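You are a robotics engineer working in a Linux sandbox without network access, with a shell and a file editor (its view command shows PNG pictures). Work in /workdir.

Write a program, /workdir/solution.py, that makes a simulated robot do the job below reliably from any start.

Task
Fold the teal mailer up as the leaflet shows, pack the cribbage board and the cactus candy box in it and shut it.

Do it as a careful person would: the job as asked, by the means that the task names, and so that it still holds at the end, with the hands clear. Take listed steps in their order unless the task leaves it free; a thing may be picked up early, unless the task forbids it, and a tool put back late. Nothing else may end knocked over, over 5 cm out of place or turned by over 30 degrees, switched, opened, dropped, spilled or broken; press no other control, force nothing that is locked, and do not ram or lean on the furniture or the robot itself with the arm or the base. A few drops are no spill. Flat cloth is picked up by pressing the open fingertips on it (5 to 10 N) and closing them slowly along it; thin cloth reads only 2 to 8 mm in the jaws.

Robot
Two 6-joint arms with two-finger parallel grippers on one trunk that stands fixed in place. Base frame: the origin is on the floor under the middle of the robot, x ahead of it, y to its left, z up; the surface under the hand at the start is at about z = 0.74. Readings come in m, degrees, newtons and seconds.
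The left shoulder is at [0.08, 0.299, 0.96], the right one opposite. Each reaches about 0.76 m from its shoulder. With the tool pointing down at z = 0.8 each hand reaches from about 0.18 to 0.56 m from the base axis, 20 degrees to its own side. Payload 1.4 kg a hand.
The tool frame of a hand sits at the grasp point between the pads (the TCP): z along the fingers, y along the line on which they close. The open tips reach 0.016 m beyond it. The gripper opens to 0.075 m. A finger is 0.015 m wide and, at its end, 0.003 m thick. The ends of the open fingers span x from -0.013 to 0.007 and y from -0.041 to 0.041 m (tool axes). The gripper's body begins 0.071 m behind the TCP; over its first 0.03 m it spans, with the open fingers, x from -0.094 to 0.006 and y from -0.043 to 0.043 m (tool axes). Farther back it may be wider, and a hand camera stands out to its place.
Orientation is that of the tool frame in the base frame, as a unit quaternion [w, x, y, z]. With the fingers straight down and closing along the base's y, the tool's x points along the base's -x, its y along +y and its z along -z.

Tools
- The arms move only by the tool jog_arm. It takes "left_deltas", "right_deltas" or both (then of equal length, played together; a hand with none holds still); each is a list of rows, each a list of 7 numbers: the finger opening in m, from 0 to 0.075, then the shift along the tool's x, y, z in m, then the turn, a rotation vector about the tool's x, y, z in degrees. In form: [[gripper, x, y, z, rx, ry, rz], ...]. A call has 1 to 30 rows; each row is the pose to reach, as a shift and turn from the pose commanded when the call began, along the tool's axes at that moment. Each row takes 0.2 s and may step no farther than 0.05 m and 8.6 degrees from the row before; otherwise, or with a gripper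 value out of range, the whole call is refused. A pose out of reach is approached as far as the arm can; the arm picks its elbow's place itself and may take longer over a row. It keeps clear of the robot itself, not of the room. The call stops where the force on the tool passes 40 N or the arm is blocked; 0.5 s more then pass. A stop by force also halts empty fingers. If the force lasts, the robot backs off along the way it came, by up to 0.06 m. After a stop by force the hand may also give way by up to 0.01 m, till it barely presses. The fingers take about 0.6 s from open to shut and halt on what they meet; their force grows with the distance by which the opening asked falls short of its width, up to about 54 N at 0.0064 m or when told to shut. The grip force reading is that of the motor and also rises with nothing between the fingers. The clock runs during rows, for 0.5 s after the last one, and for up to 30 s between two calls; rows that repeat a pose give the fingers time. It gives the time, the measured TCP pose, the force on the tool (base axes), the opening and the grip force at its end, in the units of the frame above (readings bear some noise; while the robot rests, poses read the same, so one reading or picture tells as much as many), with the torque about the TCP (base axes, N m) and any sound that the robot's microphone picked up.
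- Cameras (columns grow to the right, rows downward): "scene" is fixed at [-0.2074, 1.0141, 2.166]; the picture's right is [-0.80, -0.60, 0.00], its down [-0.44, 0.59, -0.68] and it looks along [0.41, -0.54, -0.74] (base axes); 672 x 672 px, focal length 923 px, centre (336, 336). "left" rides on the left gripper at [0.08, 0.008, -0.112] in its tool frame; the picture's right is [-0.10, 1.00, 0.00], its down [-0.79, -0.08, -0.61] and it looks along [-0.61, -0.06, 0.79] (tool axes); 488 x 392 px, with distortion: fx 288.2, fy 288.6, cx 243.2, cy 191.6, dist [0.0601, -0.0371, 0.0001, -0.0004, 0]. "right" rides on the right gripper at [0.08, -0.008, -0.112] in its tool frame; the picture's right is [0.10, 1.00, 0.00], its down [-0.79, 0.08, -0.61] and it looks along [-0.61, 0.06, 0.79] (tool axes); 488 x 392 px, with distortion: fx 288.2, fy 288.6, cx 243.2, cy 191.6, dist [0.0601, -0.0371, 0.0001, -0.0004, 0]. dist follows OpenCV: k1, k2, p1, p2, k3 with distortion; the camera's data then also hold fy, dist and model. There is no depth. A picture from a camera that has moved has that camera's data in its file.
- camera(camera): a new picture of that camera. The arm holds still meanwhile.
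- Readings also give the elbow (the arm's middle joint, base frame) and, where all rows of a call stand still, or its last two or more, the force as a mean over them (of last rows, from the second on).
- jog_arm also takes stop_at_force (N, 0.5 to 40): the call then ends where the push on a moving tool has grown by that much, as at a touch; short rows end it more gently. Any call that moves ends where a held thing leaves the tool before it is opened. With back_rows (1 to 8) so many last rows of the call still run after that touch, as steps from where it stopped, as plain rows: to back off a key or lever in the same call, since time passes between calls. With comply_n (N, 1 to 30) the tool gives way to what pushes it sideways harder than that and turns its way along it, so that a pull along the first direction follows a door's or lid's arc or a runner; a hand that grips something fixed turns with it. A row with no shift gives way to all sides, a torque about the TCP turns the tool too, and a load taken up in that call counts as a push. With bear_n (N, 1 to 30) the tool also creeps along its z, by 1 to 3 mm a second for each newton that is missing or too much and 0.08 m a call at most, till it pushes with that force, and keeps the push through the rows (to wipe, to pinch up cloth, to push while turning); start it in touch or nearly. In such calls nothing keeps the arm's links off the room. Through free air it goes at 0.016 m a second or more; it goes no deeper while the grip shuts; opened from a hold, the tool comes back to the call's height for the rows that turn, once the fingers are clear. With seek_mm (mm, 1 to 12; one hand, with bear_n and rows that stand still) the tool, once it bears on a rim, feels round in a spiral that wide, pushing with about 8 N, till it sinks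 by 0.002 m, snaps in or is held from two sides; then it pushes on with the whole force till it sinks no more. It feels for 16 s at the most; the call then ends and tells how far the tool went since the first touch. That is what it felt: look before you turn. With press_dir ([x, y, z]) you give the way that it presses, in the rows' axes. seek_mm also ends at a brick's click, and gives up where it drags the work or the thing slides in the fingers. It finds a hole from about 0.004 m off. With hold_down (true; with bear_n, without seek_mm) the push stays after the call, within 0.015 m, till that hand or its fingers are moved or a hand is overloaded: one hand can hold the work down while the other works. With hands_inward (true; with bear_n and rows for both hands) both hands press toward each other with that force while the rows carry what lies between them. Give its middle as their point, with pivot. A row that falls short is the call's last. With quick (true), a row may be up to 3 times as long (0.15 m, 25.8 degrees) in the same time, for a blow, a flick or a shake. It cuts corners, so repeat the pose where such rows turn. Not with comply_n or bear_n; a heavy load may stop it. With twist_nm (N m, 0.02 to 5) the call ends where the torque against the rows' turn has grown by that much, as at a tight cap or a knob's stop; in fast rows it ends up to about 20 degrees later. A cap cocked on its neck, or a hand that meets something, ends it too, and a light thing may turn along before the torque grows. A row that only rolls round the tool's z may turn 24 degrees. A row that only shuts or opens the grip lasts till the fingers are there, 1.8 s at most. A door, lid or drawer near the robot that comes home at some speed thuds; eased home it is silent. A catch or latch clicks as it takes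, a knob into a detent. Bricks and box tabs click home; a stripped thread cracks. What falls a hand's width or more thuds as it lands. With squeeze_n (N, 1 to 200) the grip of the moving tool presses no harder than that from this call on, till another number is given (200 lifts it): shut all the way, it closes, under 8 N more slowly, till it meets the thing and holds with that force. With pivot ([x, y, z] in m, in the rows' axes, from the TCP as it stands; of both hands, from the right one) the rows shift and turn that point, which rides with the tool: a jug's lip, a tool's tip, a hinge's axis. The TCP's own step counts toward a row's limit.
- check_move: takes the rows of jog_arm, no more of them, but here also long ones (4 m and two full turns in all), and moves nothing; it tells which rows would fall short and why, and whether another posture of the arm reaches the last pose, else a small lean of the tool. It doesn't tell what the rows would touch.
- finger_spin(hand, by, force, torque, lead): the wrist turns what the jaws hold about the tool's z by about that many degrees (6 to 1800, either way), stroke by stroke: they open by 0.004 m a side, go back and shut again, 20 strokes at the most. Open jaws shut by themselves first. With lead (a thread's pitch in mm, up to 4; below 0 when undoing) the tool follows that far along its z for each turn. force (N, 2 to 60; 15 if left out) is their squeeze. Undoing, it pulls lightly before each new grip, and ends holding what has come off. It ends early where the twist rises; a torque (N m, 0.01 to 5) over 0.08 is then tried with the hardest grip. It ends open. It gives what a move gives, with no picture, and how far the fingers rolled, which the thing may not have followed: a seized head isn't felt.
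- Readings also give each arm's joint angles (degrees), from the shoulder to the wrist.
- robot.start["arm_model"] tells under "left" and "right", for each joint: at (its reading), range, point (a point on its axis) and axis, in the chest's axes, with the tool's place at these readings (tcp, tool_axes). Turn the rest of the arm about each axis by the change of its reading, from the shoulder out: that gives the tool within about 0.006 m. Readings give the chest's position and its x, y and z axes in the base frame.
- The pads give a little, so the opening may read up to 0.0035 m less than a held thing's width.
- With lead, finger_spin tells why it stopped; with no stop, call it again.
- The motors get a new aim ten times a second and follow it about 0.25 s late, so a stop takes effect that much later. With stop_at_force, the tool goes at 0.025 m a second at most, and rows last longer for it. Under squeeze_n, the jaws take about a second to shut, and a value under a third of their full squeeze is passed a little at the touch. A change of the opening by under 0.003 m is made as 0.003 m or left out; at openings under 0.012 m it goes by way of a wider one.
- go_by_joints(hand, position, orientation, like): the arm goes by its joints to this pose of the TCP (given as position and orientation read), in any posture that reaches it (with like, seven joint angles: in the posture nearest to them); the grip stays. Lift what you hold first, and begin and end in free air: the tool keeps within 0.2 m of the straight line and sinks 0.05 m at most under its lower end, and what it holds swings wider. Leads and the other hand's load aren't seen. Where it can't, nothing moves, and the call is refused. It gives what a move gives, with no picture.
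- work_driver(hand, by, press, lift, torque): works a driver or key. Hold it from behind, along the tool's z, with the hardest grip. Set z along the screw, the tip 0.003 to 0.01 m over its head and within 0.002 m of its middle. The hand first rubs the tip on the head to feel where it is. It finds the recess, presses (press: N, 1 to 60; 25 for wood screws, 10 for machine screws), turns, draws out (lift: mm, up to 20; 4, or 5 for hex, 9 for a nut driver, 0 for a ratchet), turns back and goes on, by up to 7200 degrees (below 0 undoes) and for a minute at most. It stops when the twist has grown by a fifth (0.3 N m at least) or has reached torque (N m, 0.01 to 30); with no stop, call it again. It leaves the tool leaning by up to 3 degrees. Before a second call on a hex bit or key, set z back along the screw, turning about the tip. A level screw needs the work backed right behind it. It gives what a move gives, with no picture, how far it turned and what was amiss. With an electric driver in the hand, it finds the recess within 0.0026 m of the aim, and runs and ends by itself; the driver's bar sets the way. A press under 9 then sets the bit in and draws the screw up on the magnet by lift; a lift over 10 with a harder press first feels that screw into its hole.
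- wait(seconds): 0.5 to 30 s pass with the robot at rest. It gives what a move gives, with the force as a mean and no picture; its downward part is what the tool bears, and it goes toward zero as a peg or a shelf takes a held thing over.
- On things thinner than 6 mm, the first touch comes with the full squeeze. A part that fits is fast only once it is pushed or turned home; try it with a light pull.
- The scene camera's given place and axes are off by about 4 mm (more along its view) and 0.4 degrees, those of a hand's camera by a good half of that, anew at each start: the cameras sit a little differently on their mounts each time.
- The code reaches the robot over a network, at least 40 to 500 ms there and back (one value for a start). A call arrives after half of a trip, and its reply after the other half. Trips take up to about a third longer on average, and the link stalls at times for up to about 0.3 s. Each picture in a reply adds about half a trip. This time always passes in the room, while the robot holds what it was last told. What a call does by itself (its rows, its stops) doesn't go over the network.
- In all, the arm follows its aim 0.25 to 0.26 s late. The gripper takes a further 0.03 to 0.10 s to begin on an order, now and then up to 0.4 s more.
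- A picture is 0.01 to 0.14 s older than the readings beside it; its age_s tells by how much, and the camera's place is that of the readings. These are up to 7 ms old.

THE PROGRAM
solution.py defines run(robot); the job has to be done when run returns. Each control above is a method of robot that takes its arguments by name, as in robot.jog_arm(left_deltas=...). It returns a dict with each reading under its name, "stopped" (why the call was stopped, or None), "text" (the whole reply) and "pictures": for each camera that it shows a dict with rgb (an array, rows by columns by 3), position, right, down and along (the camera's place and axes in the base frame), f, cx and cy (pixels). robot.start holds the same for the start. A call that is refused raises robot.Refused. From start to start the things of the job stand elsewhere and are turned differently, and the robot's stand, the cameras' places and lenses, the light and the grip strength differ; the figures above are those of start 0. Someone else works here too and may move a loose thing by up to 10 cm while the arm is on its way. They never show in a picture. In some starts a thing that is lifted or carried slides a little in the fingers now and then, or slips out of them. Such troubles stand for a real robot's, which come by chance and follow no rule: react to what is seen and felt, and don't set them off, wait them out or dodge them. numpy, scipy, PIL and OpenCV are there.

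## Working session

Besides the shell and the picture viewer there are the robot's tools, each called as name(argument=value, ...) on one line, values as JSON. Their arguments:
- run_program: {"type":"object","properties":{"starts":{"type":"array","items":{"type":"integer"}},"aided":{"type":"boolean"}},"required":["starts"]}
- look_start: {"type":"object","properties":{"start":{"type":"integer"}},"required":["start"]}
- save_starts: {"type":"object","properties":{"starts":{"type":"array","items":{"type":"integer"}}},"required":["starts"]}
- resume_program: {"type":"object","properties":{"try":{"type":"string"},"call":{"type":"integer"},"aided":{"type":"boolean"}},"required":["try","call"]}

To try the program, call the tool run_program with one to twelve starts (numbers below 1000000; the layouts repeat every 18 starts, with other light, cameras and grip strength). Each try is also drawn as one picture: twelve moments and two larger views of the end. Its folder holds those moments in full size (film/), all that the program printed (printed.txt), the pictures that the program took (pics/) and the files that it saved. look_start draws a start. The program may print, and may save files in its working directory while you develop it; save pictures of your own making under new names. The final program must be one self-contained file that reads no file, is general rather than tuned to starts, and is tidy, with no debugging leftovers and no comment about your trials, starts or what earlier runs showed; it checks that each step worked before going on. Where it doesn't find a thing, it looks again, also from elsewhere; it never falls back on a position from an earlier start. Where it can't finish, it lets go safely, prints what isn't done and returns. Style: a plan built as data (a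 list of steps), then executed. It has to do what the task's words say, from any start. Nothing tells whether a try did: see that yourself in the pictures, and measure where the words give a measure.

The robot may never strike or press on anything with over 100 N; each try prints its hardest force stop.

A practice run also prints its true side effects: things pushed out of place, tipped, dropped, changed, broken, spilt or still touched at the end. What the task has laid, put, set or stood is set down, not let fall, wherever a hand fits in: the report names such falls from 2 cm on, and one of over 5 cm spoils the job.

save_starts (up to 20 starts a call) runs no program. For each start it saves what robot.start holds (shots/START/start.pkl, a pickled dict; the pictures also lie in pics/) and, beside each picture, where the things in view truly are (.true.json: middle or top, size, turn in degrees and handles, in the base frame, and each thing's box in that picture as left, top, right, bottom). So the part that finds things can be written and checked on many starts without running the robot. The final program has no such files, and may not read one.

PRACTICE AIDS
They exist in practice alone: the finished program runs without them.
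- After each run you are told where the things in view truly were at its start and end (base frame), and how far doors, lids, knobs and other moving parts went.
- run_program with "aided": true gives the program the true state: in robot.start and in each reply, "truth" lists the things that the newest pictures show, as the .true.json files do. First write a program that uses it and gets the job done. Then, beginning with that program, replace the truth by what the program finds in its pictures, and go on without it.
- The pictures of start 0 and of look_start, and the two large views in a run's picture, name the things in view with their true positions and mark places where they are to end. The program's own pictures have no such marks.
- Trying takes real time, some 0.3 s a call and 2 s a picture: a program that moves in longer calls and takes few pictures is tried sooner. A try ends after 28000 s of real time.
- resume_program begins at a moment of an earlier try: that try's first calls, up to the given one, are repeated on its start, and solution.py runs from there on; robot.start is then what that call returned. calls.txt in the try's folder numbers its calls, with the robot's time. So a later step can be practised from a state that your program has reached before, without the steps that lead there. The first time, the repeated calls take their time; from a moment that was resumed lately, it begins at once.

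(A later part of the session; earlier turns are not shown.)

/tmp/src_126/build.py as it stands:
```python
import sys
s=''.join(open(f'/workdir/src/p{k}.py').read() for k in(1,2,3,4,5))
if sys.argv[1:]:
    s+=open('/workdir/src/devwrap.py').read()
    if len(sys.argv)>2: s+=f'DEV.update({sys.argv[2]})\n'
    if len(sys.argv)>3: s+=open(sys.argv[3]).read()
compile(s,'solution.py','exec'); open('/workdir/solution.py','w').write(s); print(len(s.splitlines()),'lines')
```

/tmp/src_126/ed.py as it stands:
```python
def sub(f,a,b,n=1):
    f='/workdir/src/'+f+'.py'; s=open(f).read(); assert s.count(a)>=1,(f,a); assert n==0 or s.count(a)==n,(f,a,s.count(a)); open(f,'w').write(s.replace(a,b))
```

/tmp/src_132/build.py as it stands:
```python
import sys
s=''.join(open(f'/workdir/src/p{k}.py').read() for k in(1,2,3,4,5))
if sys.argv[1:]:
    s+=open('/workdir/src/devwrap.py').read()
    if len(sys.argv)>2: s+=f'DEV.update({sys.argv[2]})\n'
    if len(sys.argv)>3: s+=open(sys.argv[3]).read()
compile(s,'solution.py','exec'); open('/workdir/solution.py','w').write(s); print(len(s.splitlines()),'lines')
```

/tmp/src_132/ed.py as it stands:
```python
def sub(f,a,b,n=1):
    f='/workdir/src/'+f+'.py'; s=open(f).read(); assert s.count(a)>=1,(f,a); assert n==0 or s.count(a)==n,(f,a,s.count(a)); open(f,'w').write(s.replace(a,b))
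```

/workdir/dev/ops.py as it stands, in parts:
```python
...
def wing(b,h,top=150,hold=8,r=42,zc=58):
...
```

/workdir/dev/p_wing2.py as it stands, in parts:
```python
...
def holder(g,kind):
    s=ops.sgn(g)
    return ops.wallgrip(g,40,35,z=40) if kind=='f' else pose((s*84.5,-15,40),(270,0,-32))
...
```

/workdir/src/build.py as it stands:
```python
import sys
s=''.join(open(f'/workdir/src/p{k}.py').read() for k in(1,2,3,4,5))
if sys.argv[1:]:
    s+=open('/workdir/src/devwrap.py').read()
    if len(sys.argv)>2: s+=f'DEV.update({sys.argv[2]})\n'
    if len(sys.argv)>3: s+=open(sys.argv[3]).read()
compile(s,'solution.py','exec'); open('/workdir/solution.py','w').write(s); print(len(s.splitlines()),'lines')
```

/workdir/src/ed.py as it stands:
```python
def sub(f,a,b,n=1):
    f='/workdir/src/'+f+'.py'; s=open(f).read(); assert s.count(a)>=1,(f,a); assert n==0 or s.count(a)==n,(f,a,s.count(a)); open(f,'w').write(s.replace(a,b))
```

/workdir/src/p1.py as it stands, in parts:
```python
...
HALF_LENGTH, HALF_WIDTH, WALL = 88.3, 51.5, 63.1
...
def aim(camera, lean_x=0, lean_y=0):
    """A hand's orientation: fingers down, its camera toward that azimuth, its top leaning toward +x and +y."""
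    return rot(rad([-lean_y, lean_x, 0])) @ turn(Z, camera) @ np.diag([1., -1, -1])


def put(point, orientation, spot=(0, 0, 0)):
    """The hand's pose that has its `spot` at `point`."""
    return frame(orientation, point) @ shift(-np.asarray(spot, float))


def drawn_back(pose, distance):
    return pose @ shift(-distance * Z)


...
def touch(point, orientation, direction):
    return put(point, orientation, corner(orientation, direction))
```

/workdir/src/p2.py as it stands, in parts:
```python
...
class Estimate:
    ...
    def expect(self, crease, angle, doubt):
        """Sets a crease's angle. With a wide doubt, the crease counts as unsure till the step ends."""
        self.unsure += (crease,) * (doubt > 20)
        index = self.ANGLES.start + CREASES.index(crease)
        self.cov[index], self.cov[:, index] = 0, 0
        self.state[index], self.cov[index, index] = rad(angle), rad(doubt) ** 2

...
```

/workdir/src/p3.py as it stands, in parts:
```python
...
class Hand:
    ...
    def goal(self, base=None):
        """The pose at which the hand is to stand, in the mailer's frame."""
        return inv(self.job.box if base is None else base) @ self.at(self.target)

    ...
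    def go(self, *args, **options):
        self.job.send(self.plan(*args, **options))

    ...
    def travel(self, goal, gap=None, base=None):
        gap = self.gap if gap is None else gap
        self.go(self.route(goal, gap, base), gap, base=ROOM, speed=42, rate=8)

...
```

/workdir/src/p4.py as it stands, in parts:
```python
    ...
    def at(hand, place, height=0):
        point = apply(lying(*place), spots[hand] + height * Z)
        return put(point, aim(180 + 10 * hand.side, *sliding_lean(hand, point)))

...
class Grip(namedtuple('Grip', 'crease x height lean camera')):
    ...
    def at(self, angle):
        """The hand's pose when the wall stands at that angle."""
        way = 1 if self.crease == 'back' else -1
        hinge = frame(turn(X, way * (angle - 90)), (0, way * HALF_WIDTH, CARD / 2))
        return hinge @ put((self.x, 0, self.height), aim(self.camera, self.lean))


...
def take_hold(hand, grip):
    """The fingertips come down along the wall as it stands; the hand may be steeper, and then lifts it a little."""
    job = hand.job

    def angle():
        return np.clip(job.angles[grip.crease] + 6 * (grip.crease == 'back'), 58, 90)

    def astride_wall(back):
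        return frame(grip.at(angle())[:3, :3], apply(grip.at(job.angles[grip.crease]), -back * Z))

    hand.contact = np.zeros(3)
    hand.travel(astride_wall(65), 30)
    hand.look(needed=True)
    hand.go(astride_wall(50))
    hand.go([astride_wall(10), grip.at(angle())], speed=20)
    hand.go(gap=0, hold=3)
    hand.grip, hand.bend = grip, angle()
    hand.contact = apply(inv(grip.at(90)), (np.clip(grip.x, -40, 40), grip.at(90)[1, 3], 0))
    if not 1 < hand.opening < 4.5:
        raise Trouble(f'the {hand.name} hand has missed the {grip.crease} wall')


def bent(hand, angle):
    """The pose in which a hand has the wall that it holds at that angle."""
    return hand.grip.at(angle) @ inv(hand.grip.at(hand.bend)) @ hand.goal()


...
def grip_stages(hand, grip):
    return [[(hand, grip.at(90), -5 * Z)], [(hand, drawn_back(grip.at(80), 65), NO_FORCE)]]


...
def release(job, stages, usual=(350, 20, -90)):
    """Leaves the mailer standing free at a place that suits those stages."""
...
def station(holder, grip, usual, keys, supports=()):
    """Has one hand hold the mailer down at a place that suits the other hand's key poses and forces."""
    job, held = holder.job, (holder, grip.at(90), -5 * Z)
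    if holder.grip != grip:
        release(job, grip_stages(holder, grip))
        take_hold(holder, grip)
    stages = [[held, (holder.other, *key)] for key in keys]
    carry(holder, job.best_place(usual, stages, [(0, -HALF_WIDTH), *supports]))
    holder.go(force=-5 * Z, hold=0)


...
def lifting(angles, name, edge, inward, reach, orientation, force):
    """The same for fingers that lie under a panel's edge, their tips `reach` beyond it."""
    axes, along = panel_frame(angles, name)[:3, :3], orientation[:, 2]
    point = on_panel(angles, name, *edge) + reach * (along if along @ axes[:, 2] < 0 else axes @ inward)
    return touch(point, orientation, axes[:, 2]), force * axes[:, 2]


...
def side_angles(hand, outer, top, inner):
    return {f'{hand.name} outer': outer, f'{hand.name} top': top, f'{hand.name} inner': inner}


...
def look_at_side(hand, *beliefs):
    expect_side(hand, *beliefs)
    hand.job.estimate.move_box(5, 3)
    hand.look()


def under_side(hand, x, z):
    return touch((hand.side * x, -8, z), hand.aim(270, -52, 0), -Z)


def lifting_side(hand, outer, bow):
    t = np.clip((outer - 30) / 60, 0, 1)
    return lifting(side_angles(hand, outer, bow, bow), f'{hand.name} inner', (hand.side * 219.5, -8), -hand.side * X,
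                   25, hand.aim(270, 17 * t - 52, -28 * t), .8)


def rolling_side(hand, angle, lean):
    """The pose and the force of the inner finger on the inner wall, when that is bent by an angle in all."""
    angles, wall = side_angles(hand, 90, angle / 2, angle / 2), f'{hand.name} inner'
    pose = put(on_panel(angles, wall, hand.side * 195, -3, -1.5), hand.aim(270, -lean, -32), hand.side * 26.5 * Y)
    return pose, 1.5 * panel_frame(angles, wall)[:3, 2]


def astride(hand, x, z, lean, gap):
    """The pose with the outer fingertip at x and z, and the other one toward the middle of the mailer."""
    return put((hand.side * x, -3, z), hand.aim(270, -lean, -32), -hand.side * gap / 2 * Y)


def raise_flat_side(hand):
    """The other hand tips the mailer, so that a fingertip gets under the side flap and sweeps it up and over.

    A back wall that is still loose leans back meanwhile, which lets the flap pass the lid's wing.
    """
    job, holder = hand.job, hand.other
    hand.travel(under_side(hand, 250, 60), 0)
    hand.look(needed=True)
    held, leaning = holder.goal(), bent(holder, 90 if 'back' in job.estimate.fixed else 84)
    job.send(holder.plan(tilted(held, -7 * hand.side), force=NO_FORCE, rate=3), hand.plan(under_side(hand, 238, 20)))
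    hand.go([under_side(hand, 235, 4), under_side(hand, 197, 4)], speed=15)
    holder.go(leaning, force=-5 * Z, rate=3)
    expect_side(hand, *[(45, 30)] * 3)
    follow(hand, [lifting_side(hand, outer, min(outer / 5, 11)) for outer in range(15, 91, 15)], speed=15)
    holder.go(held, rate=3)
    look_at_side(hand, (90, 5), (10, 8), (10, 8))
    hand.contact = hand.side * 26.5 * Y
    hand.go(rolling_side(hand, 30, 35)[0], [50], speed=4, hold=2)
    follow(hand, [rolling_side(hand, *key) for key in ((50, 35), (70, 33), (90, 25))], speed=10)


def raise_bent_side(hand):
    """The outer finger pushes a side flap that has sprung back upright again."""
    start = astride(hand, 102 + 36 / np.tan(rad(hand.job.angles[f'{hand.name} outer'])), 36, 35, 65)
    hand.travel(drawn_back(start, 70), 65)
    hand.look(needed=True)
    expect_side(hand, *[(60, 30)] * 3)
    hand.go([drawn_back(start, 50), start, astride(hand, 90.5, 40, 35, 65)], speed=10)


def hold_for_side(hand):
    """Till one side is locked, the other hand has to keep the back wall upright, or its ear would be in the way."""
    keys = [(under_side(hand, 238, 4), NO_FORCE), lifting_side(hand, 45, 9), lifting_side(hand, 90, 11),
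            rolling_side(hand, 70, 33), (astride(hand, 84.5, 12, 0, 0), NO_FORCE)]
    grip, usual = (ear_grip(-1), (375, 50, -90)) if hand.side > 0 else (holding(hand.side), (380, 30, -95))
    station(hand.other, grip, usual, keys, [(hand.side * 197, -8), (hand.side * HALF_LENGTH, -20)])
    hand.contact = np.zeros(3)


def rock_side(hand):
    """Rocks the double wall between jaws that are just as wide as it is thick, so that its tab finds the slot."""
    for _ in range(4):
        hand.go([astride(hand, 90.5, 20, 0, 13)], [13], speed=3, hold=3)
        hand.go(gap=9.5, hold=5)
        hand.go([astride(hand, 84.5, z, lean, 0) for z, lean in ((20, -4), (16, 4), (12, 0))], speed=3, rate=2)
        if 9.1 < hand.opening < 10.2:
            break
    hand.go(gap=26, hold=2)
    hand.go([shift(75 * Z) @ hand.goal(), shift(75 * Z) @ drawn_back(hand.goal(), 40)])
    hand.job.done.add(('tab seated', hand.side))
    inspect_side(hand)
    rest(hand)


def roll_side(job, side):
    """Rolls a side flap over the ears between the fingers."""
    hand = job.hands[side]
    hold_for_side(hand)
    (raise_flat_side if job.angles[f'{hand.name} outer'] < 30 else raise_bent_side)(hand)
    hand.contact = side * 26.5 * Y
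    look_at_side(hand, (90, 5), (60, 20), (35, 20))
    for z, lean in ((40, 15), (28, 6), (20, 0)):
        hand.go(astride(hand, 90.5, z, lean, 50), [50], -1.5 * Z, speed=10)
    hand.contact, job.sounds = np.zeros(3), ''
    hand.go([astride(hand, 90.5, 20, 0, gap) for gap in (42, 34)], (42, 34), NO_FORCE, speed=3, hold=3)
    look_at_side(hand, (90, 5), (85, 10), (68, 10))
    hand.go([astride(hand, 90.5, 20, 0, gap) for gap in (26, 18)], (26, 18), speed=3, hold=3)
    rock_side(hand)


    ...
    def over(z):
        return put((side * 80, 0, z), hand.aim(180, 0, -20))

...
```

```bash
cd /workdir && cat > /tmp/ed2.py <<'EOF'
exec(open('/workdir/src/ed.py').read())
sub('p4',"""    hand.go([astride_wall(10), grip.at(angle())], speed=20)
""","""    hand.go([astride_wall(10), grip.at(angle())], speed=20)
    hand.go(grip.at(angle()))
""")
sub('p4',"hand.side * 195, -3, -1.5)","hand.side * 195, -11, -1.5)")
sub('p4',"""    return put((hand.side * x, -3, z), hand.aim(270, -lean, -32), -hand.side * gap / 2 * Y)""",
"""    point = hand.side * x, -3 - .4 * max(z - 20, 0), z
    return put(point, hand.aim(270, -lean, -32), -hand.side * gap / 2 * Y)""")
sub('p4','''    """The other hand tips the mailer, so that a fingertip gets under the side flap and sweeps it up and over.

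    A back wall that is still loose leans back meanwhile, which lets the flap pass the lid's wing.
    """
''','''    """The other hand tips the mailer, so that a fingertip gets under the side flap and sweeps it up and over."""
''')
sub('p4',"""    held, leaning = holder.goal(), bent(holder, 90 if 'back' in job.estimate.fixed else 84)
""","""    held = holder.goal()
""")
sub('p4',"holder.go(leaning, force=-5 * Z, rate=3)","holder.go(held, force=-5 * Z, rate=3)")
sub('p4',"""    holder.go(held, rate=3)
    look_at_side(hand, (90, 5), (10, 8), (10, 8))""","""    look_at_side(hand, (90, 5), (10, 8), (10, 8))""")
sub('p4','''    """Rolls a side flap over the ears between the fingers."""
    hand = job.hands[side]
    hold_for_side(hand)
''','''    """Rolls a side flap over the ears between the fingers.

    A back wall that is still loose leans back at first, which lets the flap and the hand pass the lid's wing.
    """
    hand = job.hands[side]
    hold_for_side(hand)
    lean_back_wall(hand.other, 84)
''')
sub('p4',"""    hand.contact, job.sounds = np.zeros(3), ''
""","""    lean_back_wall(hand.other, 90)
    hand.contact, job.sounds = np.zeros(3), ''
""")
sub('p4','''def rock_side(hand):''','''def lean_back_wall(holder, angle):
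    if holder.grip.crease == 'back':
        holder.go(bent(holder, angle), rate=3)
        holder.bend = angle
        holder.job.estimate.expect('back', angle - 1, 3)


def rock_side(hand):''')
EOF
python3 /tmp/ed2.py && python3 src/build.py dev "halt=3, stop='left back ear'"; for s in 104 100 59 62 64; do grep -h "== roll the right" runs/132_start$s/log.txt | head -1 | cut -c1-60; done
```

```text
2525 lines
== roll the right side wall over | call 483 t=520 real=400 c
== roll the right side wall over | call 430 t=516 real=395 c
== roll the right side wall over | call 457 t=696 real=474 c
== roll the right side wall over | call 407 t=429 real=343 c
== roll the right side wall over | call 436 t=537 real=402 c
```

resume_program(try="132_start104", call=483, aided=true)

```text
start 104: the program ran to its end; ended at 631 s after 112 calls; force stops 0; side effects: prize box left back ear is still touched; picture: runs/133_start104/film.png
truly, at the start (base frame, m): teal mailer middle [0.421, 0.043, 0.741], turned -109.0 degrees; cribbage board middle [0.648, 0.306, 0.748], turned -80.0 degrees; teal mailer inside top [0.425, 0.042, 0.743], turned -109.0 degrees; cactus candy box middle [0.542, -0.252, 0.749], turned -55.0 degrees; teal mailer right inner wall middle [0.358, -0.135, 0.741], turned to -0.0 degrees (shut 90.0, open 0.0); teal mailer right wall top middle [0.37, -0.103, 0.741], turned to -0.0 degrees (shut 90.0, open 0.0); teal mailer left front ear middle [0.38, 0.172, 0.741], turned to -0.0 degrees (shut 90.0, open 0.0); teal mailer left inner wall middle [0.484, 0.221, 0.741], turned to -0.0 degrees (shut 90.0, open 0.0)
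truly, at the end (base frame, m): teal mailer middle [0.368, 0.064, 0.742], turned -95.0 degrees; cribbage board middle [0.351, 0.418, 0.748], turned 1.0 degrees; cactus candy box middle [0.365, -0.396, 0.749], turned 1.0 degrees; teal mailer left back ear middle [0.427, 0.167, 0.771], turned to 4.9 degrees (shut 90.0, open 0.0); teal mailer left lid wing middle [0.426, 0.16, 0.854], turned to 1.1 degrees (shut 90.0, open 0.0); teal mailer left outer wall middle [0.379, 0.184, 0.742], turned to 0.8 degrees (shut 90.0, open 0.0); teal mailer left wall top middle [0.381, 0.219, 0.742], turned to 1.1 degrees (shut 90.0, open 0.0); teal mailer left inner wall middle [0.384, 0.252, 0.744], turned to 0.6 degrees (shut 90.0, open 0.0); teal mailer left front ear middle [0.325, 0.176, 0.772], turned to -1.0 degrees (shut 90.0, open 0.0); teal mailer back wall middle [0.419, 0.06, 0.773], turned to 90.8 degrees (shut 90.0, open 0.0); teal mailer lid middle [0.418, 0.06, 0.855], turned to -0.1 degrees (shut 90.0, open 0.0); teal mailer front wall middle [0.316, 0.069, 0.773], turned to 88.4 degrees (shut 90.0, open 0.0); teal mailer tuck flap middle [0.418, 0.06, 0.932], turned to 0.0 degrees (shut 90.0, open 0.0); teal mailer right inner wall middle [0.362, -0.017, 0.774], turned to 87.5 degrees (shut 90.0, open 0.0); teal mailer right wall top middle [0.361, -0.021, 0.805], turned to 91.8 degrees (shut 90.0, open 0.0); teal mailer right outer wall middle [0.361, -0.024, 0.773], turned to 89.6 degrees (shut 90.0, open 0.0)
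truly, parts that move: teal mailer right inner wall turns from 90 (shut) to 0 (open) degrees: -0 at the start, -0.1 to 110.9 on the way, 87.5 at the end; teal mailer right wall top turns from 90 (shut) to 0 (open) degrees: -0 at the start, -0 to 91.8 on the way, 91.8 at the end; teal mailer left front ear turns from 90 (shut) to 0 (open) degrees: -0 at the start, -5.7 to 0.1 on the way, -1 at the end; teal mailer left inner wall turns from 90 (shut) to 0 (open) degrees: -0 at the start, -0 to 0.6 on the way, 0.6 at the end; teal mailer left wall top turns from 90 (shut) to 0 (open) degrees: -0 at the start, -0.1 to 4.2 on the way, 1.1 at the end; teal mailer left outer wall turns from 90 (shut) to 0 (open) degrees: -0 at the start, -0 to 2.9 on the way, 0.8 at the end; teal mailer front wall turns from 90 (shut) to 0 (open) degrees: 0 at the start, 0 to 138.8 on the way, 88.4 at the end; teal mailer left back ear turns from 90 (shut) to 0 (open) degrees: 0 at the start, -12.3 to 5 on the way, 4.9 at the end
stopped
box[369 53 -95] err[1 -11 -0] fr=88 ba=89 li=2 lbe=1(5) rfe=90 rbe=90 ro=90 rt=88(92) ri=91(88)
```

```bash
cd /workdir && W=200 ./lg 133_start104 495 600
```

```text
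495 LOOK l 112/129 l[-1 0 0] box[346 18 -92] err[0 -10 -1] fr=83 ba=69 rfe=92 rbe=87
497 rest |l[-291 -69 155] e[0 0 0] F[0 0 0] g30.3/0 
499 take_hold |l[-142 85 89] e[-1 1 1] F[0 0 0] g30.3/0 
500 LOOK l 84/88 l[-4 2 -2] box[345 16 -91] err[-1 -12 0] fr=83 ba=69 rfe=92 rbe=87
502 take_hold |l[-133 79 74] e[1 -1 -2] F[0 2 0] g30.3/0 
504 take_hold |l[-110 63 41] e[-1 2 4] F[0 1 0] g30.3/0 
506 take_hold |l[-109 62 39] e[0 1 2] F[0 0 0] g30.3/0 
508 take_hold |l[-108 61 40] e[1 0 3] F[-1 0 1] g2.2/55 M[347 25 -90 0] ba=75
  place [375 50 -90] usual (375, 50, -90) strain 0.00
510 carry |l[-39 51 2] e[1 0 2] F[-1 0 2] g2.2/55 
512 carry |l[-70 72 3] e[6 -7 3] F[1 -1 4] g2.2/55 M[374 48 -84 2] ba=88 lbe=-6
513 LOOK l 57/62 l[-5 9 1] box[377 39 -84] err[3 -9 0] fr=83 ba=90 lbe=-1(-6) rfe=92 rbe=87
515 station |l[-41 46 3] e[4 -8 2] F[2 0 6] g2.2/55 
517 lean_back_wall |l[-41 46 4] e[4 -8 3] F[1 -2 5] g2.2/55 ba=82
519 raise_flat_side |r[248 -10 61] e[0 -2 -1] F[0 -2 0] 
520 LOOK r 164/218 r[3 6 -3] box[373 41 -85] err[-1 -7 -1] fr=82 ba=81 lbe=-1(-6) rbe=87
522 raise_flat_side |l[-41 60 17] e[3 3 10] F[0 -1 4] g2.2/55 |r[235 -9 22] e[-2 -1 0] F[0 0 1] M[396 48 -77 8] lbe=-12 lo=3 lt=4
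524 raise_flat_side |r[196 -9 4] e[1 -1 -2] F[1 0 -1] 
526 raise_flat_side |l[-41 59 4] e[3 2 3] F[0 0 6] g2.2/55 M[395 48 -78 4] ba=87 lt=1 ro=11 rt=6 ri=5
528 raise_flat_side |r[80 -6 101] e[2 -5 -5] F[1 1 1] M[377 56 -88 2] lbe=-1 
529 LOOK r 121/171 r[5 3 1] box[373 46 -88] err[-4 -10 0] fr=84 ba=81 li=3(0) fl=2 lbe=-4(-1) lo=0 rfe=96(92) rbe=87(90) rt=9(6) ri=3
531 raise_flat_side |r[70 -11 108] e[0 0 3] F[0 0 1] g49.7/0 M[370 61 -94 3] ba=83 lbe=4 rt=12 ri=10
533 raise_flat_side |r[46 -9 75] e[0 2 3] F[1 0 2] g49.8/0 rt=75
534 LOOK r 107/161 r[5 12 1] box[367 51 -93] err[-3 -10 1] fr=83 ba=83 li=2 lbe=0(4) lo=0(3) rfe=94 rbe=87(90) rt=54(75) ri=34(12)
536 roll_side |r[41 -4 59] e[0 10 7] F[2 0 3] g49.9/1 rt=87 ri=21
538 roll_side |r[40 -3 37] e[1 4 4] F[1 -1 3] g49.8/1 ri=42
540 roll_side |r[40 -2 23] e[1 1 3] F[1 -2 2] g49.8/0 ri=51
542 lean_back_wall |l[-41 58 3] e[0 1 1] F[-1 0 7] g2.2/55 ba=90 rt=90
544 roll_side |r[76 -1 20] e[3 2 0] F[0 0 1] g32.4/1 ri=65
545 LOOK r BAD 19/57 r[0 0 0] box[367 51 -93] err[-3 -11 1] fr=83 ba=89 li=2 lbe=0(4) rfe=94(90) rbe=87(90) rt=85(92) ri=68(65)
547 LOOK rls 171/236 l[1 0 0] r[-1 1 0] box[370 51 -93] err[0 -11 1] fr=83 ba=91 lbe=5 rfe=94(90) rbe=87(90) ro=84(90) rt=85(92) ri=68(65)
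  ! {'stopped': 'stopped in row 6 (right hand): the held thing left the tool; the commanded pose is now the measured one', 'stopped in row 6 (right hand)': 'the held thing left the tool; the commanded
551 roll_side |r[83 -4 21] e[2 -1 1] F[0 0 0] g16.8/6 rt=75 ri=97
  ! {'stopped': 'stopped in row 3 (right hand): the held thing left the tool; the commanded pose is now the measured one', 'stopped in row 3 (right hand)': 'the held thing left the tool; the commanded
555 rock_side |r[86 -4 20] e[2 -1 0] F[1 1 1] g11.4/4 rt=70 ri=108
  ! {'stopped': 'stopped in row 2 (right hand): the held thing left the tool; the commanded pose is now the measured one', 'stopped in row 2 (right hand)': 'the held thing left the tool; the commanded
559 rock_side |r[86 -4 20] e[2 -1 0] F[2 -1 1] g9.0/17 ri=111
561 rock_side |r[86 -2 18] e[1 1 6] F[3 -1 3] g9.4/4 rt=77 ri=103
563 rock_side |r[84 -3 15] e[-1 0 3] F[1 0 0] g26.4/0 
565 rock_side |r[80 -26 117] e[-4 -2 -3] F[0 0 0] g26.4/0 
568 LOOK rls 318/374 l[1 0 0] r[0 -1 -2] box[373 50 -92] err[1 -13 1] fr=81 ba=90 li=3(-0) lbe=1 rbe=63(90) rt=53(77) ri=105(102) rw=-5(-1)
  inspect ro90>90 rt75>53 ri105>105 329/379 | ro52>53 rt50>50 ri62>62 250/374 | ro20>20 rt3>3 ri3>3 257/380
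570 rest |r[364 -67 189] e[0 1 -2] F[0 0 0] g26.4/0 
== press the right tab home | call 570 t=602 real=72 cpu=13 chk=10 | box[373 50 -92] err[1 -13 1] fr=81 ba=90 li=3(-0) lbe=1 rbe=63(90) rt=53(77) ri=105(102) rw=-5(-1)
572 press_tab |r[77 -1 105] e[-3 -1 0] F[0 0 1] 
575 LOOK rls 300/346 l[0 0 0] r[2 0 0] box[373 50 -92] err[1 -13 1] fr=83 ba=89 li=2 lbe=1 rfe=97(90) rbe=62(90) rt=59(77) ri=105(102)
  inspect ro90>89 rt75>59 ri105>105 300/346 | ro52>71 rt50>46 ri62>59 236/314 | ro20>20 rt3>3 ri3>3 209/340
577 press_tab |r[79 -1 79] e[-1 -1 -1] F[0 0 0] 
579 press_tab |r[80 0 70] e[0 0 2] F[0 -1 1] 
  ! {'heard': 'click'}
581 press_tab |r[80 -4 62] e[0 -4 -6] F[-1 0 14] M[372 63 -93 0] fr=88 rt=90 ri=89
583 press_tab |r[79 0 110] e[-1 0 0] F[0 0 1] 
584 LOOK r 110/125 r[0 3 1] box[372 51 -94] err[2 -12 0] fr=88 ba=89 li=2 lbe=1 rt=88(91) ri=91
586 press_tab |r[83 0 81] e[3 0 1] F[0 1 1] 
588 press_tab |r[80 1 68] e[0 1 0] F[0 0 1] 
590 press_tab |r[80 -3 62] e[0 -3 -6] F[0 0 18] 
592 press_tab |r[77 1 108] e[-3 1 -2] F[0 1 -1] M[368 64 -95 0] 
593 LOOK r 109/125 r[1 5 0] box[369 53 -95] err[1 -11 0] fr=88 ba=89 li=2 lbe=1(5) rt=88(92) ri=91(88)
595 rest |r[367 -44 190] e[-1 1 0] F[0 0 1] 
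== fold the left back ear in | call 595 t=631 real=100 cpu=18 chk=14 | box[369 53 -95] err[1 -11 0] fr=88 ba=89 li=2 lbe=1(5) rt=88(92) ri=91(88)
```

```bash
cd /workdir && cat /tmp/e6.py; python3 /tmp/e6.py 133_start104 503 545 -1
```

```text
import pickle,sys,numpy as np
np.set_printoptions(precision=1,suppress=True,linewidth=200)
f=open(f'/workdir/runs/{sys.argv[1]}/moves.pkl','rb'); a,b=int(sys.argv[2]),int(sys.argv[3]); side=int(sys.argv[4])
while True:
    try: r=pickle.load(f)
    except EOFError: break
    if a<=r['n1']<=b and r['side']==side: D=np.degrees; print(r['n1'],r['who'][:10],len(r['cmd'])-1,'q',D(r['q']),'q-t',D(r['q']-r['target']),'cmd-t',D(r['cmd'][-1]-r['target']),'T',r['T'])
504 take_hold: 4 q [ 6.9 48.3 92.7 54.1 61.4 92.9] q-t [-0.2 -0.5 -0.1  0.2 -0.1 -0.1] cmd-t [ 0.2 -1.3  0.8 -0.2 -0.5  0.3] T [0.06, -0.01, 0.02]
506 take_hold: 2 q [ 7.  48.3 93.  53.7 61.4 93. ] q-t [-0.  -0.4  0.2 -0.2 -0.1  0.1] cmd-t [ 0.4 -1.   0.8 -0.3 -0.4  0.4] T [0.03, -0.01, 0.0]
508 take_hold: 4 q [ 7.1 48.3 93.1 53.9 61.3 93.1] q-t [ 0.1 -0.5  0.3 -0.1 -0.2  0.1] cmd-t [ 0.4 -1.   0.8 -0.3 -0.4  0.4] T [0.03, 0.0, -0.07]
510 carry:1594 1 q [ 7.2 48.3 93.  53.9 61.4 93.1] q-t [ 0.1 -0.4  0.3 -0.  -0.2  0.1] cmd-t [ 0.4 -0.4  0.8 -0.7  1.2  0.5] T [-0.02, 0.01, -0.01]
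512 carry:1595 5 q [  2.5  41.2 105.9  36.7  61.8  89. ] q-t [ 0.5 -0.   0.1  1.1 -1.   0.1] cmd-t [-0.1 -0.5  0.8 -0.2  2.  -0.4] T [-0.05, 0.1, -0.01]
515 station:16 2 q [  2.4  41.2 105.9  36.7  62.   88.8] q-t [ 0.4  0.1  0.1  1.1 -0.8 -0.1] cmd-t [-0.1  0.4  1.3 -0.4  5.8 -0.3] T [-0.22, 0.13, 0.03]
517 lean_back_ 3 q [ 2.1 46.  97.5 46.7 61.4 88.2] q-t [ 0.5  0.1 -0.1  1.4 -0.7 -0.3] cmd-t [-0.1  1.7  0.1 -0.4  5.  -0.1] T [-0.15, 0.08, -0.01]
522 raise_flat 4 q [-1.2 48.3 96.8 45.3 54.4 84.4] q-t [ 0.  -0.5 -0.7  1.1 -1.1  0.2] cmd-t [-0.1  0.4 -0.5 -0.  -0.4 -0.4] T [0.21, 0.15, -0.07]
526 raise_flat 4 q [ 1.7 46.4 96.6 45.9 61.2 88.7] q-t [ 0.   0.5 -0.9  0.6 -0.9  0.2] cmd-t [ 0.3  0.3  0.1 -0.4  5.8  0.7] T [-0.33, 0.07, 0.06]
542 lean_back_ 3 q [  1.9  41.4 104.8  36.6  62.7  88.7] q-t [ 0.4 -0.2 -0.9  1.2  0.8  0.3] cmd-t [ 0.2  0.3  1.2 -0.4  5.4  0.2] T [-0.04, 0.04, -0.01]
```

```bash
cd /workdir && cat > /tmp/ed3.py <<'EOF'
exec(open('/workdir/src/ed.py').read())
sub('p4','''    """Rolls a side flap over the ears between the fingers.

    A back wall that is still loose leans back at first, which lets the flap and the hand pass the lid's wing.
    """
    hand = job.hands[side]
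    hold_for_side(hand)
    lean_back_wall(hand.other, 84)
''','''    """Rolls a side flap over the ears between the fingers."""
    hand = job.hands[side]
    hold_for_side(hand)
''')
sub('p4','''def lean_back_wall(holder, angle):
    if holder.grip.crease == 'back':
        holder.go(bent(holder, angle), rate=3)
        holder.bend = angle
        holder.job.estimate.expect('back', angle - 1, 3)


''','')
sub('p4','''def raise_flat_side(hand):''','''def lean_back_wall(holder, angle):
    """A back wall that is still loose leans back for a while, so that the flap and the hand pass the lid's wing."""
    if holder.grip.crease == 'back':
        holder.go(bent(holder, angle), rate=3)
        holder.bend = angle
        holder.job.estimate.expect('back', angle - 1, 3)


def raise_flat_side(hand):''')
sub('p4',"""    holder.go(held, force=-5 * Z, rate=3)
""","""    holder.go(held, force=-5 * Z, rate=3)
    lean_back_wall(holder, 84)
""")
sub('p4',"""    hand.travel(drawn_back(start, 70), 65)
""","""    lean_back_wall(hand.other, 84)
    hand.travel(drawn_back(start, 70), 65)
""")
sub('p4',"touch((hand.side * x, -8, z), hand.aim(270, -52, 0), -Z)","touch((hand.side * x, 4, z), hand.aim(270, -52, 0), -Z)")
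sub('p4',"""    return lifting(side_angles(hand, outer, bow, bow), f'{hand.name} inner', (hand.side * 219.5, -8), -hand.side * X,
                   25, hand.aim(270, 17 * t - 52, -28 * t), .8)""",
"""    return lifting(side_angles(hand, outer, bow, bow), f'{hand.name} inner', (hand.side * 219.5, 4 - 15 * t),
                   -hand.side * X, 25, hand.aim(270, 17 * t - 52, -28 * t), .8)""")
sub('p4',"[(hand.side * 197, -8), (hand.side * HALF_LENGTH, -20)]","[(hand.side * 197, 4), (hand.side * HALF_LENGTH, -20)]")
sub('p4',"""        release(job, grip_stages(holder, grip))
        take_hold(holder, grip)
    stages = [[held""","""        release(job, grip_stages(holder, grip), usual)
        take_hold(holder, grip)
    stages = [[held""")
EOF
python3 /tmp/ed3.py && python3 src/build.py dev "halt=3, stop='left back ear'"
```

```text
2524 lines
```

resume_program(try="132_start104", call=483, aided=true)

```text
start 104: the program ran to its end; ended at 629 s after 108 calls; force stops 0; side effects: prize box left back ear is still touched; picture: runs/134_start104/film.png
truly, at the start (base frame, m): teal mailer middle [0.421, 0.043, 0.741], turned -109.0 degrees; cribbage board middle [0.648, 0.306, 0.748], turned -80.0 degrees; teal mailer inside top [0.425, 0.042, 0.743], turned -109.0 degrees; cactus candy box middle [0.542, -0.252, 0.749], turned -55.0 degrees; teal mailer right inner wall middle [0.358, -0.135, 0.741], turned to -0.0 degrees (shut 90.0, open 0.0); teal mailer right wall top middle [0.37, -0.103, 0.741], turned to -0.0 degrees (shut 90.0, open 0.0); teal mailer left front ear middle [0.38, 0.172, 0.741], turned to -0.0 degrees (shut 90.0, open 0.0); teal mailer left inner wall middle [0.484, 0.221, 0.741], turned to -0.0 degrees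 (shut 90.0, open 0.0)
truly, at the end (base frame, m): teal mailer middle [0.369, 0.07, 0.742], turned -95.0 degrees; cribbage board middle [0.351, 0.418, 0.748], turned 1.0 degrees; cactus candy box middle [0.365, -0.396, 0.749], turned 1.0 degrees; teal mailer left back ear middle [0.427, 0.172, 0.771], turned to 5.4 degrees (shut 90.0, open 0.0); teal mailer left lid wing middle [0.427, 0.165, 0.854], turned to 1.1 degrees (shut 90.0, open 0.0); teal mailer left outer wall middle [0.38, 0.189, 0.742], turned to 0.7 degrees (shut 90.0, open 0.0); teal mailer left wall top middle [0.383, 0.224, 0.742], turned to 1.1 degrees (shut 90.0, open 0.0); teal mailer left inner wall middle [0.386, 0.258, 0.744], turned to 0.7 degrees (shut 90.0, open 0.0); teal mailer left front ear middle [0.326, 0.182, 0.772], turned to -1.0 degrees (shut 90.0, open 0.0); teal mailer back wall middle [0.42, 0.065, 0.773], turned to 90.8 degrees (shut 90.0, open 0.0); teal mailer lid middle [0.418, 0.065, 0.854], turned to 0.0 degrees (shut 90.0, open 0.0); teal mailer front wall middle [0.317, 0.075, 0.773], turned to 88.4 degrees (shut 90.0, open 0.0); teal mailer tuck flap middle [0.417, 0.065, 0.932], turned to 0.0 degrees (shut 90.0, open 0.0); teal mailer right inner wall middle [0.361, -0.011, 0.774], turned to 88.2 degrees (shut 90.0, open 0.0); teal mailer right wall top middle [0.361, -0.015, 0.804], turned to 91.2 degrees (shut 90.0, open 0.0); teal mailer right outer wall middle [0.361, -0.018, 0.773], turned to 89.6 degrees (shut 90.0, open 0.0)
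truly, parts that move: teal mailer right inner wall turns from 90 (shut) to 0 (open) degrees: -0 at the start, -0 to 111 on the way, 88.2 at the end; teal mailer right wall top turns from 90 (shut) to 0 (open) degrees: -0 at the start, -0 to 91.2 on the way, 91.2 at the end; teal mailer left front ear turns from 90 (shut) to 0 (open) degrees: -0 at the start, -1.1 to -0 on the way, -1 at the end; teal mailer left inner wall turns from 90 (shut) to 0 (open) degrees: -0 at the start, -0 to 0.7 on the way, 0.7 at the end; teal mailer front wall turns from 90 (shut) to 0 (open) degrees: 88.8 at the start, 82.6 to 89.1 on the way, 88.4 at the end; teal mailer left outer wall turns from 90 (shut) to 0 (open) degrees: 0.5 at the start, 0.5 to 2.8 on the way, 0.7 at the end; teal mailer left wall top turns from 90 (shut) to 0 (open) degrees: 0.5 at the start, 0.5 to 4.7 on the way, 1.1 at the end; teal mailer left back ear turns from 90 (shut) to 0 (open) degrees: -0.4 at the start, -5.1 to 7 on the way, 5.4 at the end
stopped
box[368 59 -95] err[-1 -11 -0] fr=88 ba=89 li=3(0) lbe=7 rfe=90 rbe=90 ro=89 rt=88(91) ri=91(88)
```

resume_program(try="132_start100", call=430, aided=true)

```text
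start 100: the program ran to its end; ended at 886 s after 326 calls; force stops 0; side effects: none; picture: runs/135_start100/film.png
truly, at the start (base frame, m): teal mailer middle [0.47, 0.033, 0.741], turned 47.0 degrees; cribbage board middle [0.316, 0.357, 0.748], turned -155.0 degrees; teal mailer inside top [0.467, 0.036, 0.743], turned 47.0 degrees; cactus candy box middle [0.323, -0.207, 0.749], turned 82.0 degrees; teal mailer left inner wall middle [0.342, -0.105, 0.741], turned to -0.0 degrees (shut 90.0, open 0.0); teal mailer left wall top middle [0.365, -0.081, 0.741], turned to -0.0 degrees (shut 90.0, open 0.0); teal mailer left outer wall middle [0.388, -0.055, 0.741], turned to -0.0 degrees (shut 90.0, open 0.0); teal mailer left back ear middle [0.337, 0.01, 0.741], turned to 0.0 degrees (shut 90.0, open 0.0); teal mailer left front ear middle [0.457, -0.101, 0.741], turned to -0.0 degrees (shut 90.0, open 0.0); teal mailer left lid wing middle [0.281, 0.071, 0.741], turned to 0.0 degrees (shut 90.0, open 0.0); teal mailer back wall middle [0.408, 0.09, 0.741], turned to -0.0 degrees (shut 90.0, open 0.0); teal mailer front wall middle [0.53, -0.023, 0.741], turned to 0.0 degrees (shut 90.0, open 0.0); teal mailer lid middle [0.349, 0.145, 0.741], turned to -0.0 degrees (shut 90.0, open 0.0); mailer leaflet middle [0.579, -0.329, 0.873], turned -84.0 degrees; teal mailer tuck flap middle [0.292, 0.197, 0.741], turned to -0.0 degrees (shut 90.0, open 0.0); teal mailer right back ear middle [0.483, 0.168, 0.741], turned to 0.0 degrees (shut 90.0, open 0.0)
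truly, at the end (base frame, m): teal mailer middle [0.381, 0.042, 0.741], turned -89.0 degrees; cribbage board middle [0.334, 0.405, 0.748], turned 180.0 degrees; cactus candy box middle [0.303, -0.411, 0.749], turned -1.0 degrees; teal mailer left inner wall middle [0.379, 0.23, 0.743], turned to 0.5 degrees (shut 90.0, open 0.0); teal mailer left front ear middle [0.324, 0.148, 0.771], turned to -0.8 degrees (shut 90.0, open 0.0); teal mailer left wall top middle [0.379, 0.196, 0.742], turned to 0.8 degrees (shut 90.0, open 0.0); teal mailer left lid wing middle [0.451, 0.142, 0.853], turned to 0.8 degrees (shut 90.0, open 0.0); teal mailer left outer wall middle [0.379, 0.162, 0.742], turned to 0.4 degrees (shut 90.0, open 0.0); teal mailer left back ear middle [0.436, 0.15, 0.771], turned to 1.3 degrees (shut 90.0, open 0.0); teal mailer right wall top middle [0.382, -0.085, 0.795], turned to 46.5 degrees (shut 90.0, open 0.0); teal mailer right inner wall middle [0.382, -0.055, 0.806], turned to 65.7 degrees (shut 90.0, open 0.0); mailer leaflet middle [0.579, -0.329, 0.873], turned -84.0 degrees; teal mailer front wall middle [0.325, 0.041, 0.772], turned to 82.1 degrees (shut 90.0, open 0.0); teal mailer right lid wing middle [0.453, -0.058, 0.853], turned to 0.7 degrees (shut 90.0, open 0.0); teal mailer right outer wall middle [0.382, -0.066, 0.767], turned to 52.3 degrees (shut 90.0, open 0.0); teal mailer lid middle [0.452, 0.042, 0.853], turned to -0.1 degrees (shut 90.0, open 0.0)
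truly, parts that move: teal mailer left inner wall turns from 90 (shut) to 0 (open) degrees: -0 at the start, -0 to 0.7 on the way, 0.5 at the end; teal mailer left wall top turns from 90 (shut) to 0 (open) degrees: -0 at the start, -0 to 5 on the way, 0.8 at the end; teal mailer left outer wall turns from 90 (shut) to 0 (open) degrees: -0 at the start, -0 to 2.8 on the way, 0.4 at the end; teal mailer left back ear turns from 90 (shut) to 0 (open) degrees: 0 at the start, -4.8 to 5.7 on the way, 1.3 at the end; teal mailer left front ear turns from 90 (shut) to 0 (open) degrees: -0 at the start, -5.3 to 0.2 on the way, -0.8 at the end; teal mailer left lid wing turns from 90 (shut) to 0 (open) degrees: 0 at the start, 0 to 1.4 on the way, 0.8 at the end; teal mailer back wall turns from 90 (shut) to 0 (open) degrees: -0 at the start, -0 to 137.8 on the way, 80 at the end; teal mailer front wall turns from 90 (shut) to 0 (open) degrees: 0 at the start, 0 to 138.6 on the way, 82.1 at the end
not done: roll the right side wall over
box[381 48 -89] err[0 6 -0] fr=82 ba=80 rfe=92(87) rbe=99(89) ro=52 rt=51(46) ri=62(66)
```

```bash
cd /workdir && W=170 ./lg 134_start104 505 570; W=170 ./lg 135_start100 452 540
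```

```text
506 take_hold |l[-109 61 38] e[0 0 0] F[1 2 0] g30.3/0 
508 take_hold |l[-108 61 39] e[1 -1 1] F[0 2 0] g2.2/55 M[373 56 -89 0] ba=75
  place [375 50 -90] usual (375, 50, -90) strain 0.00
510 carry |l[-39 51 1] e[1 0 1] F[0 0 2] g2.2/55 
512 carry |l[-42 54 2] e[3 -2 1] F[2 1 1] g2.2/55 ba=89
513 LOOK l 47/50 l[-2 2 1] box[375 46 -89] err[2 -10 0] fr=83 ba=90 rfe=92 rbe=87
515 station |l[-41 50 2] e[1 -2 0] F[1 0 6] g2.2/55 
517 raise_flat_side |r[248 6 62] e[0 1 -1] F[0 -2 0] 
518 LOOK r 164/194 r[1 5 -2] box[372 46 -89] err[-1 -11 0] fr=83 ba=88 rbe=87
520 raise_flat_side |l[-41 57 17] e[2 4 9] F[0 0 3] g2.2/55 |r[236 2 22] e[0 -2 0] F[0 1 1] M[386 54 -85 8] lbe=-5 lo=3 lt=5
522 raise_flat_side |r[194 2 4] e[-1 -2 -2] F[0 1 1] 
524 raise_flat_side |l[-44 54 2] e[-1 1 0] F[0 1 6] g2.2/55 M[383 58 -85 1] lt=1 ro=10 rt=6 ri=6
526 lean_back_wall |l[-44 54 2] e[-1 1 0] F[-2 -1 5] g2.2/56 ba=86
528 raise_flat_side |r[81 -8 104] e[3 -3 -3] F[1 0 0] M[378 61 -89 0] lbe=-1 
529 LOOK r 153/188 r[2 -3 0] box[372 49 -89] err[-6 -12 0] fr=82 ba=82 lbe=-3(-1) rbe=87(90) rt=9 ri=4
531 raise_flat_side |r[73 -13 102] e[3 -2 -3] F[2 0 1] g49.8/0 M[367 68 -96 1] lbe=6 rt=9
533 raise_flat_side |r[50 -11 72] e[4 0 0] F[1 0 3] g49.8/0 rfe=96 rt=75 ri=11
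534 LOOK r 129/163 r[7 19 1] box[362 56 -95] err[-5 -12 1] fr=82 ba=82 lbe=1(6) rfe=91(96) rbe=87(90) rt=77 ri=9
536 roll_side |r[40 -6 59] e[-1 9 6] F[2 0 2] g49.9/0 rt=87 ri=18
538 roll_side |r[39 -4 36] e[-1 3 3] F[1 0 2] g49.9/0 ri=41
540 roll_side |r[41 -3 21] e[2 0 2] F[2 0 3] g49.7/0 ri=51
542 lean_back_wall |l[-42 60 3] e[-3 1 0] F[0 1 6] g2.2/55 ba=90 rt=90
544 roll_side |r[75 -1 20] e[1 2 0] F[-1 1 1] g32.9/1 ri=64
545 LOOK r BAD 19/57 r[0 0 0] box[362 56 -95] err[-5 -13 1] fr=82 ba=89 lbe=1(6) rbe=87(90) rt=85(91) ri=68(64)
547 LOOK rls 166/233 l[3 -2 0] r[2 -1 0] box[367 57 -96] err[0 -12 0] fr=83 ba=91 lbe=2(6) rbe=87(90) ro=84(90) rt=85(91) ri=68(64)
  ! {'stopped': 'stopped in row 6 (right hand): the held thing left the tool; the commanded pose is now the measured one', 'stopped in row 6 (right hand)': 'the held thin
551 roll_side |r[84 -4 20] e[2 -1 0] F[-1 0 0] g17.5/0 M[371 69 -94 0] rt=70 ri=109
553 rock_side |r[85 -4 19] e[1 -1 -1] F[1 0 1] g12.9/2 ri=106
555 rock_side |r[86 -5 19] e[2 -2 -1] F[1 0 0] g9.2/8 ri=111
557 rock_side |r[86 -6 18] e[2 -3 6] F[4 -2 5] g9.2/8 rt=74 ri=106
559 rock_side |r[83 -4 14] e[-1 -1 2] F[1 0 0] g26.2/0 
561 rock_side |r[81 -24 119] e[-3 0 -2] F[1 0 -1] g26.2/0 
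564 LOOK rls 357/407 l[1 0 0] r[-1 -1 0] box[370 57 -95] err[0 -13 0] fr=81 ba=89 li=3(0) lbe=3 rfe=72(90) rbe=66(90) rt=55(75) ri=105
  inspect ro90>90 rt75>61 ri105>105 356/405 | ro52>52 rt50>50 ri62>62 257/376 | ro20>20 rt3>3 ri3>3 266/390
566 rest |r[372 -51 190] e[-1 0 0] F[0 0 0] g26.2/0 
== press the right tab home | call 566 t=599 real=68 cpu=11 chk=9 | box[370 57 -95] err[0 -13 0] fr=81 ba=89 li=3(0) lbe=3 rfe=72(90) rbe=66(90) rt=55(75) ri=105
568 press_tab |r[78 1 103] e[-2 1 -2] F[-1 0 0] 
453 take_hold |l[-109 61 37] e[0 0 0] F[0 0 0] g30.2/0 
455 take_hold |l[-108 60 37] e[1 -1 0] F[0 1 1] g2.2/51 ba=75
  place [370 49 -92] usual (375, 50, -90) strain 0.00
457 carry |l[-39 51 0] e[1 -1 -1] F[1 0 2] g2.2/51 
459 carry |l[-41 53 0] e[1 -8 0] F[0 1 3] g2.2/51 ba=87
460 LOOK l 54/59 l[0 10 1] box[365 46 -89] err[6 6 1] fr=82 ba=88 rfe=100(97) 
462 station |l[-41 50 -1] e[-1 -7 -2] F[1 0 5] g2.2/51 
464 raise_flat_side |r[248 4 62] e[0 0 -1] F[-1 -1 0] 
465 LOOK r 144/195 r[3 7 -1] box[361 48 -90] err[2 8 0] fr=82 ba=88 li=-4(0) lbe=1(-2) rfe=100(97) rw=3(1)
467 raise_flat_side |l[-38 57 13] e[1 -4 6] F[0 -2 3] g2.2/51 |r[235 2 22] e[-1 -2 0] F[2 0 0] M[365 39 -88 8] lbe=-3 lo=3 lt=5
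469 raise_flat_side |r[195 1 6] e[0 -3 0] F[1 0 0] M[369 38 -87 8] 
471 raise_flat_side |l[-39 57 -1] e[0 -3 -1] F[-1 0 6] g2.2/51 M[369 38 -87 1] lt=1 ro=12 rt=6 ri=5
473 lean_back_wall |l[-39 57 -1] e[0 -3 -1] F[0 -1 5] g2.2/51 M[368 39 -87 4] 
475 raise_flat_side |r[80 -5 105] e[2 -1 -2] F[1 1 0] M[358 46 -94 2] lbe=3 rbe=92 
476 LOOK r 112/157 r[4 1 0] box[363 51 -92] err[6 5 2] fr=82 ba=84 lbe=-0(3) rfe=100(97) rbe=89(92) ro=93 rt=13(8) ri=11(6) rw=5(1)
478 raise_flat_side |r[67 -10 110] e[-3 1 5] F[1 1 2] g49.9/0 M[354 49 -97 2] lbe=6 rfe=100 rt=15 ri=12
480 raise_flat_side |r[44 -8 76] e[-2 3 4] F[1 0 2] g49.9/1 ba=82 rt=71
481 LOOK r 106/157 r[1 13 2] box[354 53 -96] err[0 4 1] fr=81 ba=83 lbe=0(6) lw=-4(1) rfe=100 rbe=89(92) rt=78(71) ri=8(12) rw=5(1)
  CHECK right hand would fall short: row 3, 4 (row 3: the arm would meet the robot's body; short by 0.009 m and 3.0 degrees; no clear posture reaches the last pose from h
482 roll_side |r[69 8 67] e[0 0 0] F[1 0 2] g49.9/1 
TROUBLE the arm would meet the robot's body
#   the arm would meet the robot's body
484 clear_hands |r[69 9 68] e[-1 1 1] F[2 0 2] g49.8/0 
486 clear_hands |r[69 10 68] e[0 2 1] F[2 0 1] g74.9/0 ri=8
488 clear_hands |r[101 -25 119] e[0 1 0] F[-1 1 0] g74.9/0 rfe=97 ro=51 rt=39 ri=1
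490 clear_hands |l[-109 60 39] e[1 0 2] F[0 -1 0] g2.2/51 M[359 45 -93 1] lbe=1
492 let_go |l[-109 61 39] e[1 0 2] F[0 -1 0] g30.2/0 
494 let_go |l[-146 66 97] e[0 0 0] F[1 1 -1] g30.2/0 
496 rest |l[-250 -88 191] e[0 1 1] F[0 1 0] g30.2/0 
498 rest |r[366 -30 190] e[-2 0 0] F[-1 -1 -1] g74.9/0 
501 LOOK lrs 292/376 l[-9 4 0] r[-6 -19 0] box[359 48 -93] err[0 3 0] fr=81 ba=81 rfe=101(97) rbe=89(92) ro=48(51) rt=4(39) ri=52(1)
  inspect ro0>0 rt0>0 ri0>0 255/505 | ro0>0 rt45>45 ri45>45 256/488 | ro0>0 rt90>90 ri90>90 254/475 | ro30>30 rt0>0 ri0>0 255/495 | ro30>48 rt45>23 ri45>29 296/377 | ro30
== roll the right side wall over | call 501 t=588 real=73 cpu=26 chk=9 | box[359 48 -93] err[0 3 0] fr=81 ba=81 rfe=101(97) rbe=89(92) ro=48(51) rt=4(39) ri=52(1)
  free strain 0.00
503 take_hold |l[-141 68 93] e[0 1 0] F[0 0 1] g30.2/0 
504 LOOK l 98/105 l[0 0 0] box[359 48 -93] err[0 3 0] fr=81 ba=80 lbe=3 rfe=100(97) rbe=89(92) ro=48(51) rt=4(39) ri=51(1)
506 take_hold |l[-135 65 80] e[-1 0 -1] F[0 1 1] g30.2/0 
508 take_hold |l[-110 55 40] e[-1 1 1] F[0 0 1] g30.2/0 
510 take_hold |l[-109 54 39] e[0 -1 0] F[-1 1 0] g30.2/0 
512 take_hold |l[-109 53 38] e[0 -1 -1] F[-1 -1 2] g2.2/50 M[356 44 -92 0] ba=85
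  place [374 49 -92] usual (375, 50, -90) strain 0.00
514 carry |l[-40 50 -1] e[0 -2 -1] F[0 -1 3] g2.2/51 
516 carry |l[-42 56 -1] e[1 -9 -1] F[-1 0 3] g2.2/51 M[360 43 -92 1] 
517 LOOK l 55/58 l[0 11 -1] box[366 48 -91] err[6 5 1] fr=81 ba=87 lbe=3(-1) rfe=100(97) rbe=89(92) ro=48(51) rt=4(39) ri=51(1)
519 station |l[-41 51 -3] e[-1 -10 -2] F[0 0 7] g2.2/51 
521 lean_back_wall |l[-40 50 -3] e[-1 -10 -2] F[0 -2 5] g2.2/51 ba=81
523 raise_bent_side |r[147 -50 102] e[1 -1 1] F[-1 1 0] g64.8/0 ro=57
524 LOOK r 127/169 r[0 4 -1] box[363 48 -91] err[2 5 1] fr=78(82) ba=81 rfe=95 rbe=98(92) ro=54 rt=4(39) ri=50(1) rw=3
526 raise_bent_side |r[68 -13 58] e[5 3 0] F[3 0 1] g65.0/1 M[365 41 -89 0] lbe=-4 rfe=101 ro=92 rt=72 ri=8
527 LOOK r 139/169 r[-4 -4 1] box[364 45 -89] err[-1 4 0] fr=79(82) ba=80 lbe=-3 rfe=97(101) rbe=97(92) ro=92 rt=85(72) ri=-5(8) rw=3
529 roll_side |r[40 -17 52] e[0 -2 0] F[0 -1 3] g50.4/0 rt=82 ri=29
531 roll_side |r[39 -11 32] e[0 -3 -1] F[1 -1 2] g50.4/0 ri=50
533 roll_side |r[39 -8 18] e[0 -6 -2] F[1 -1 1] g50.4/1 rfe=97 ri=58
535 lean_back_wall |l[-42 55 -3] e[-2 -9 -3] F[0 1 6] g2.2/51 ba=87
537 roll_side |r[75 -6 18] e[2 -3 -2] F[0 1 -1] g33.0/1 rfe=93 ri=73
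538 LOOK r 34/63 r[1 -3 -2] box[368 46 -89] err[2 3 0] fr=79(82) ba=86 lbe=-3 rfe=98(93) rbe=97(92) rt=85 ri=68(73) rw=3
  ! {'stopped': 'stopped in row 5 (right hand): the held thing left the tool; the commanded pose is now the measured one', 'stopped in row 5 (right hand)': 'the held thin
```

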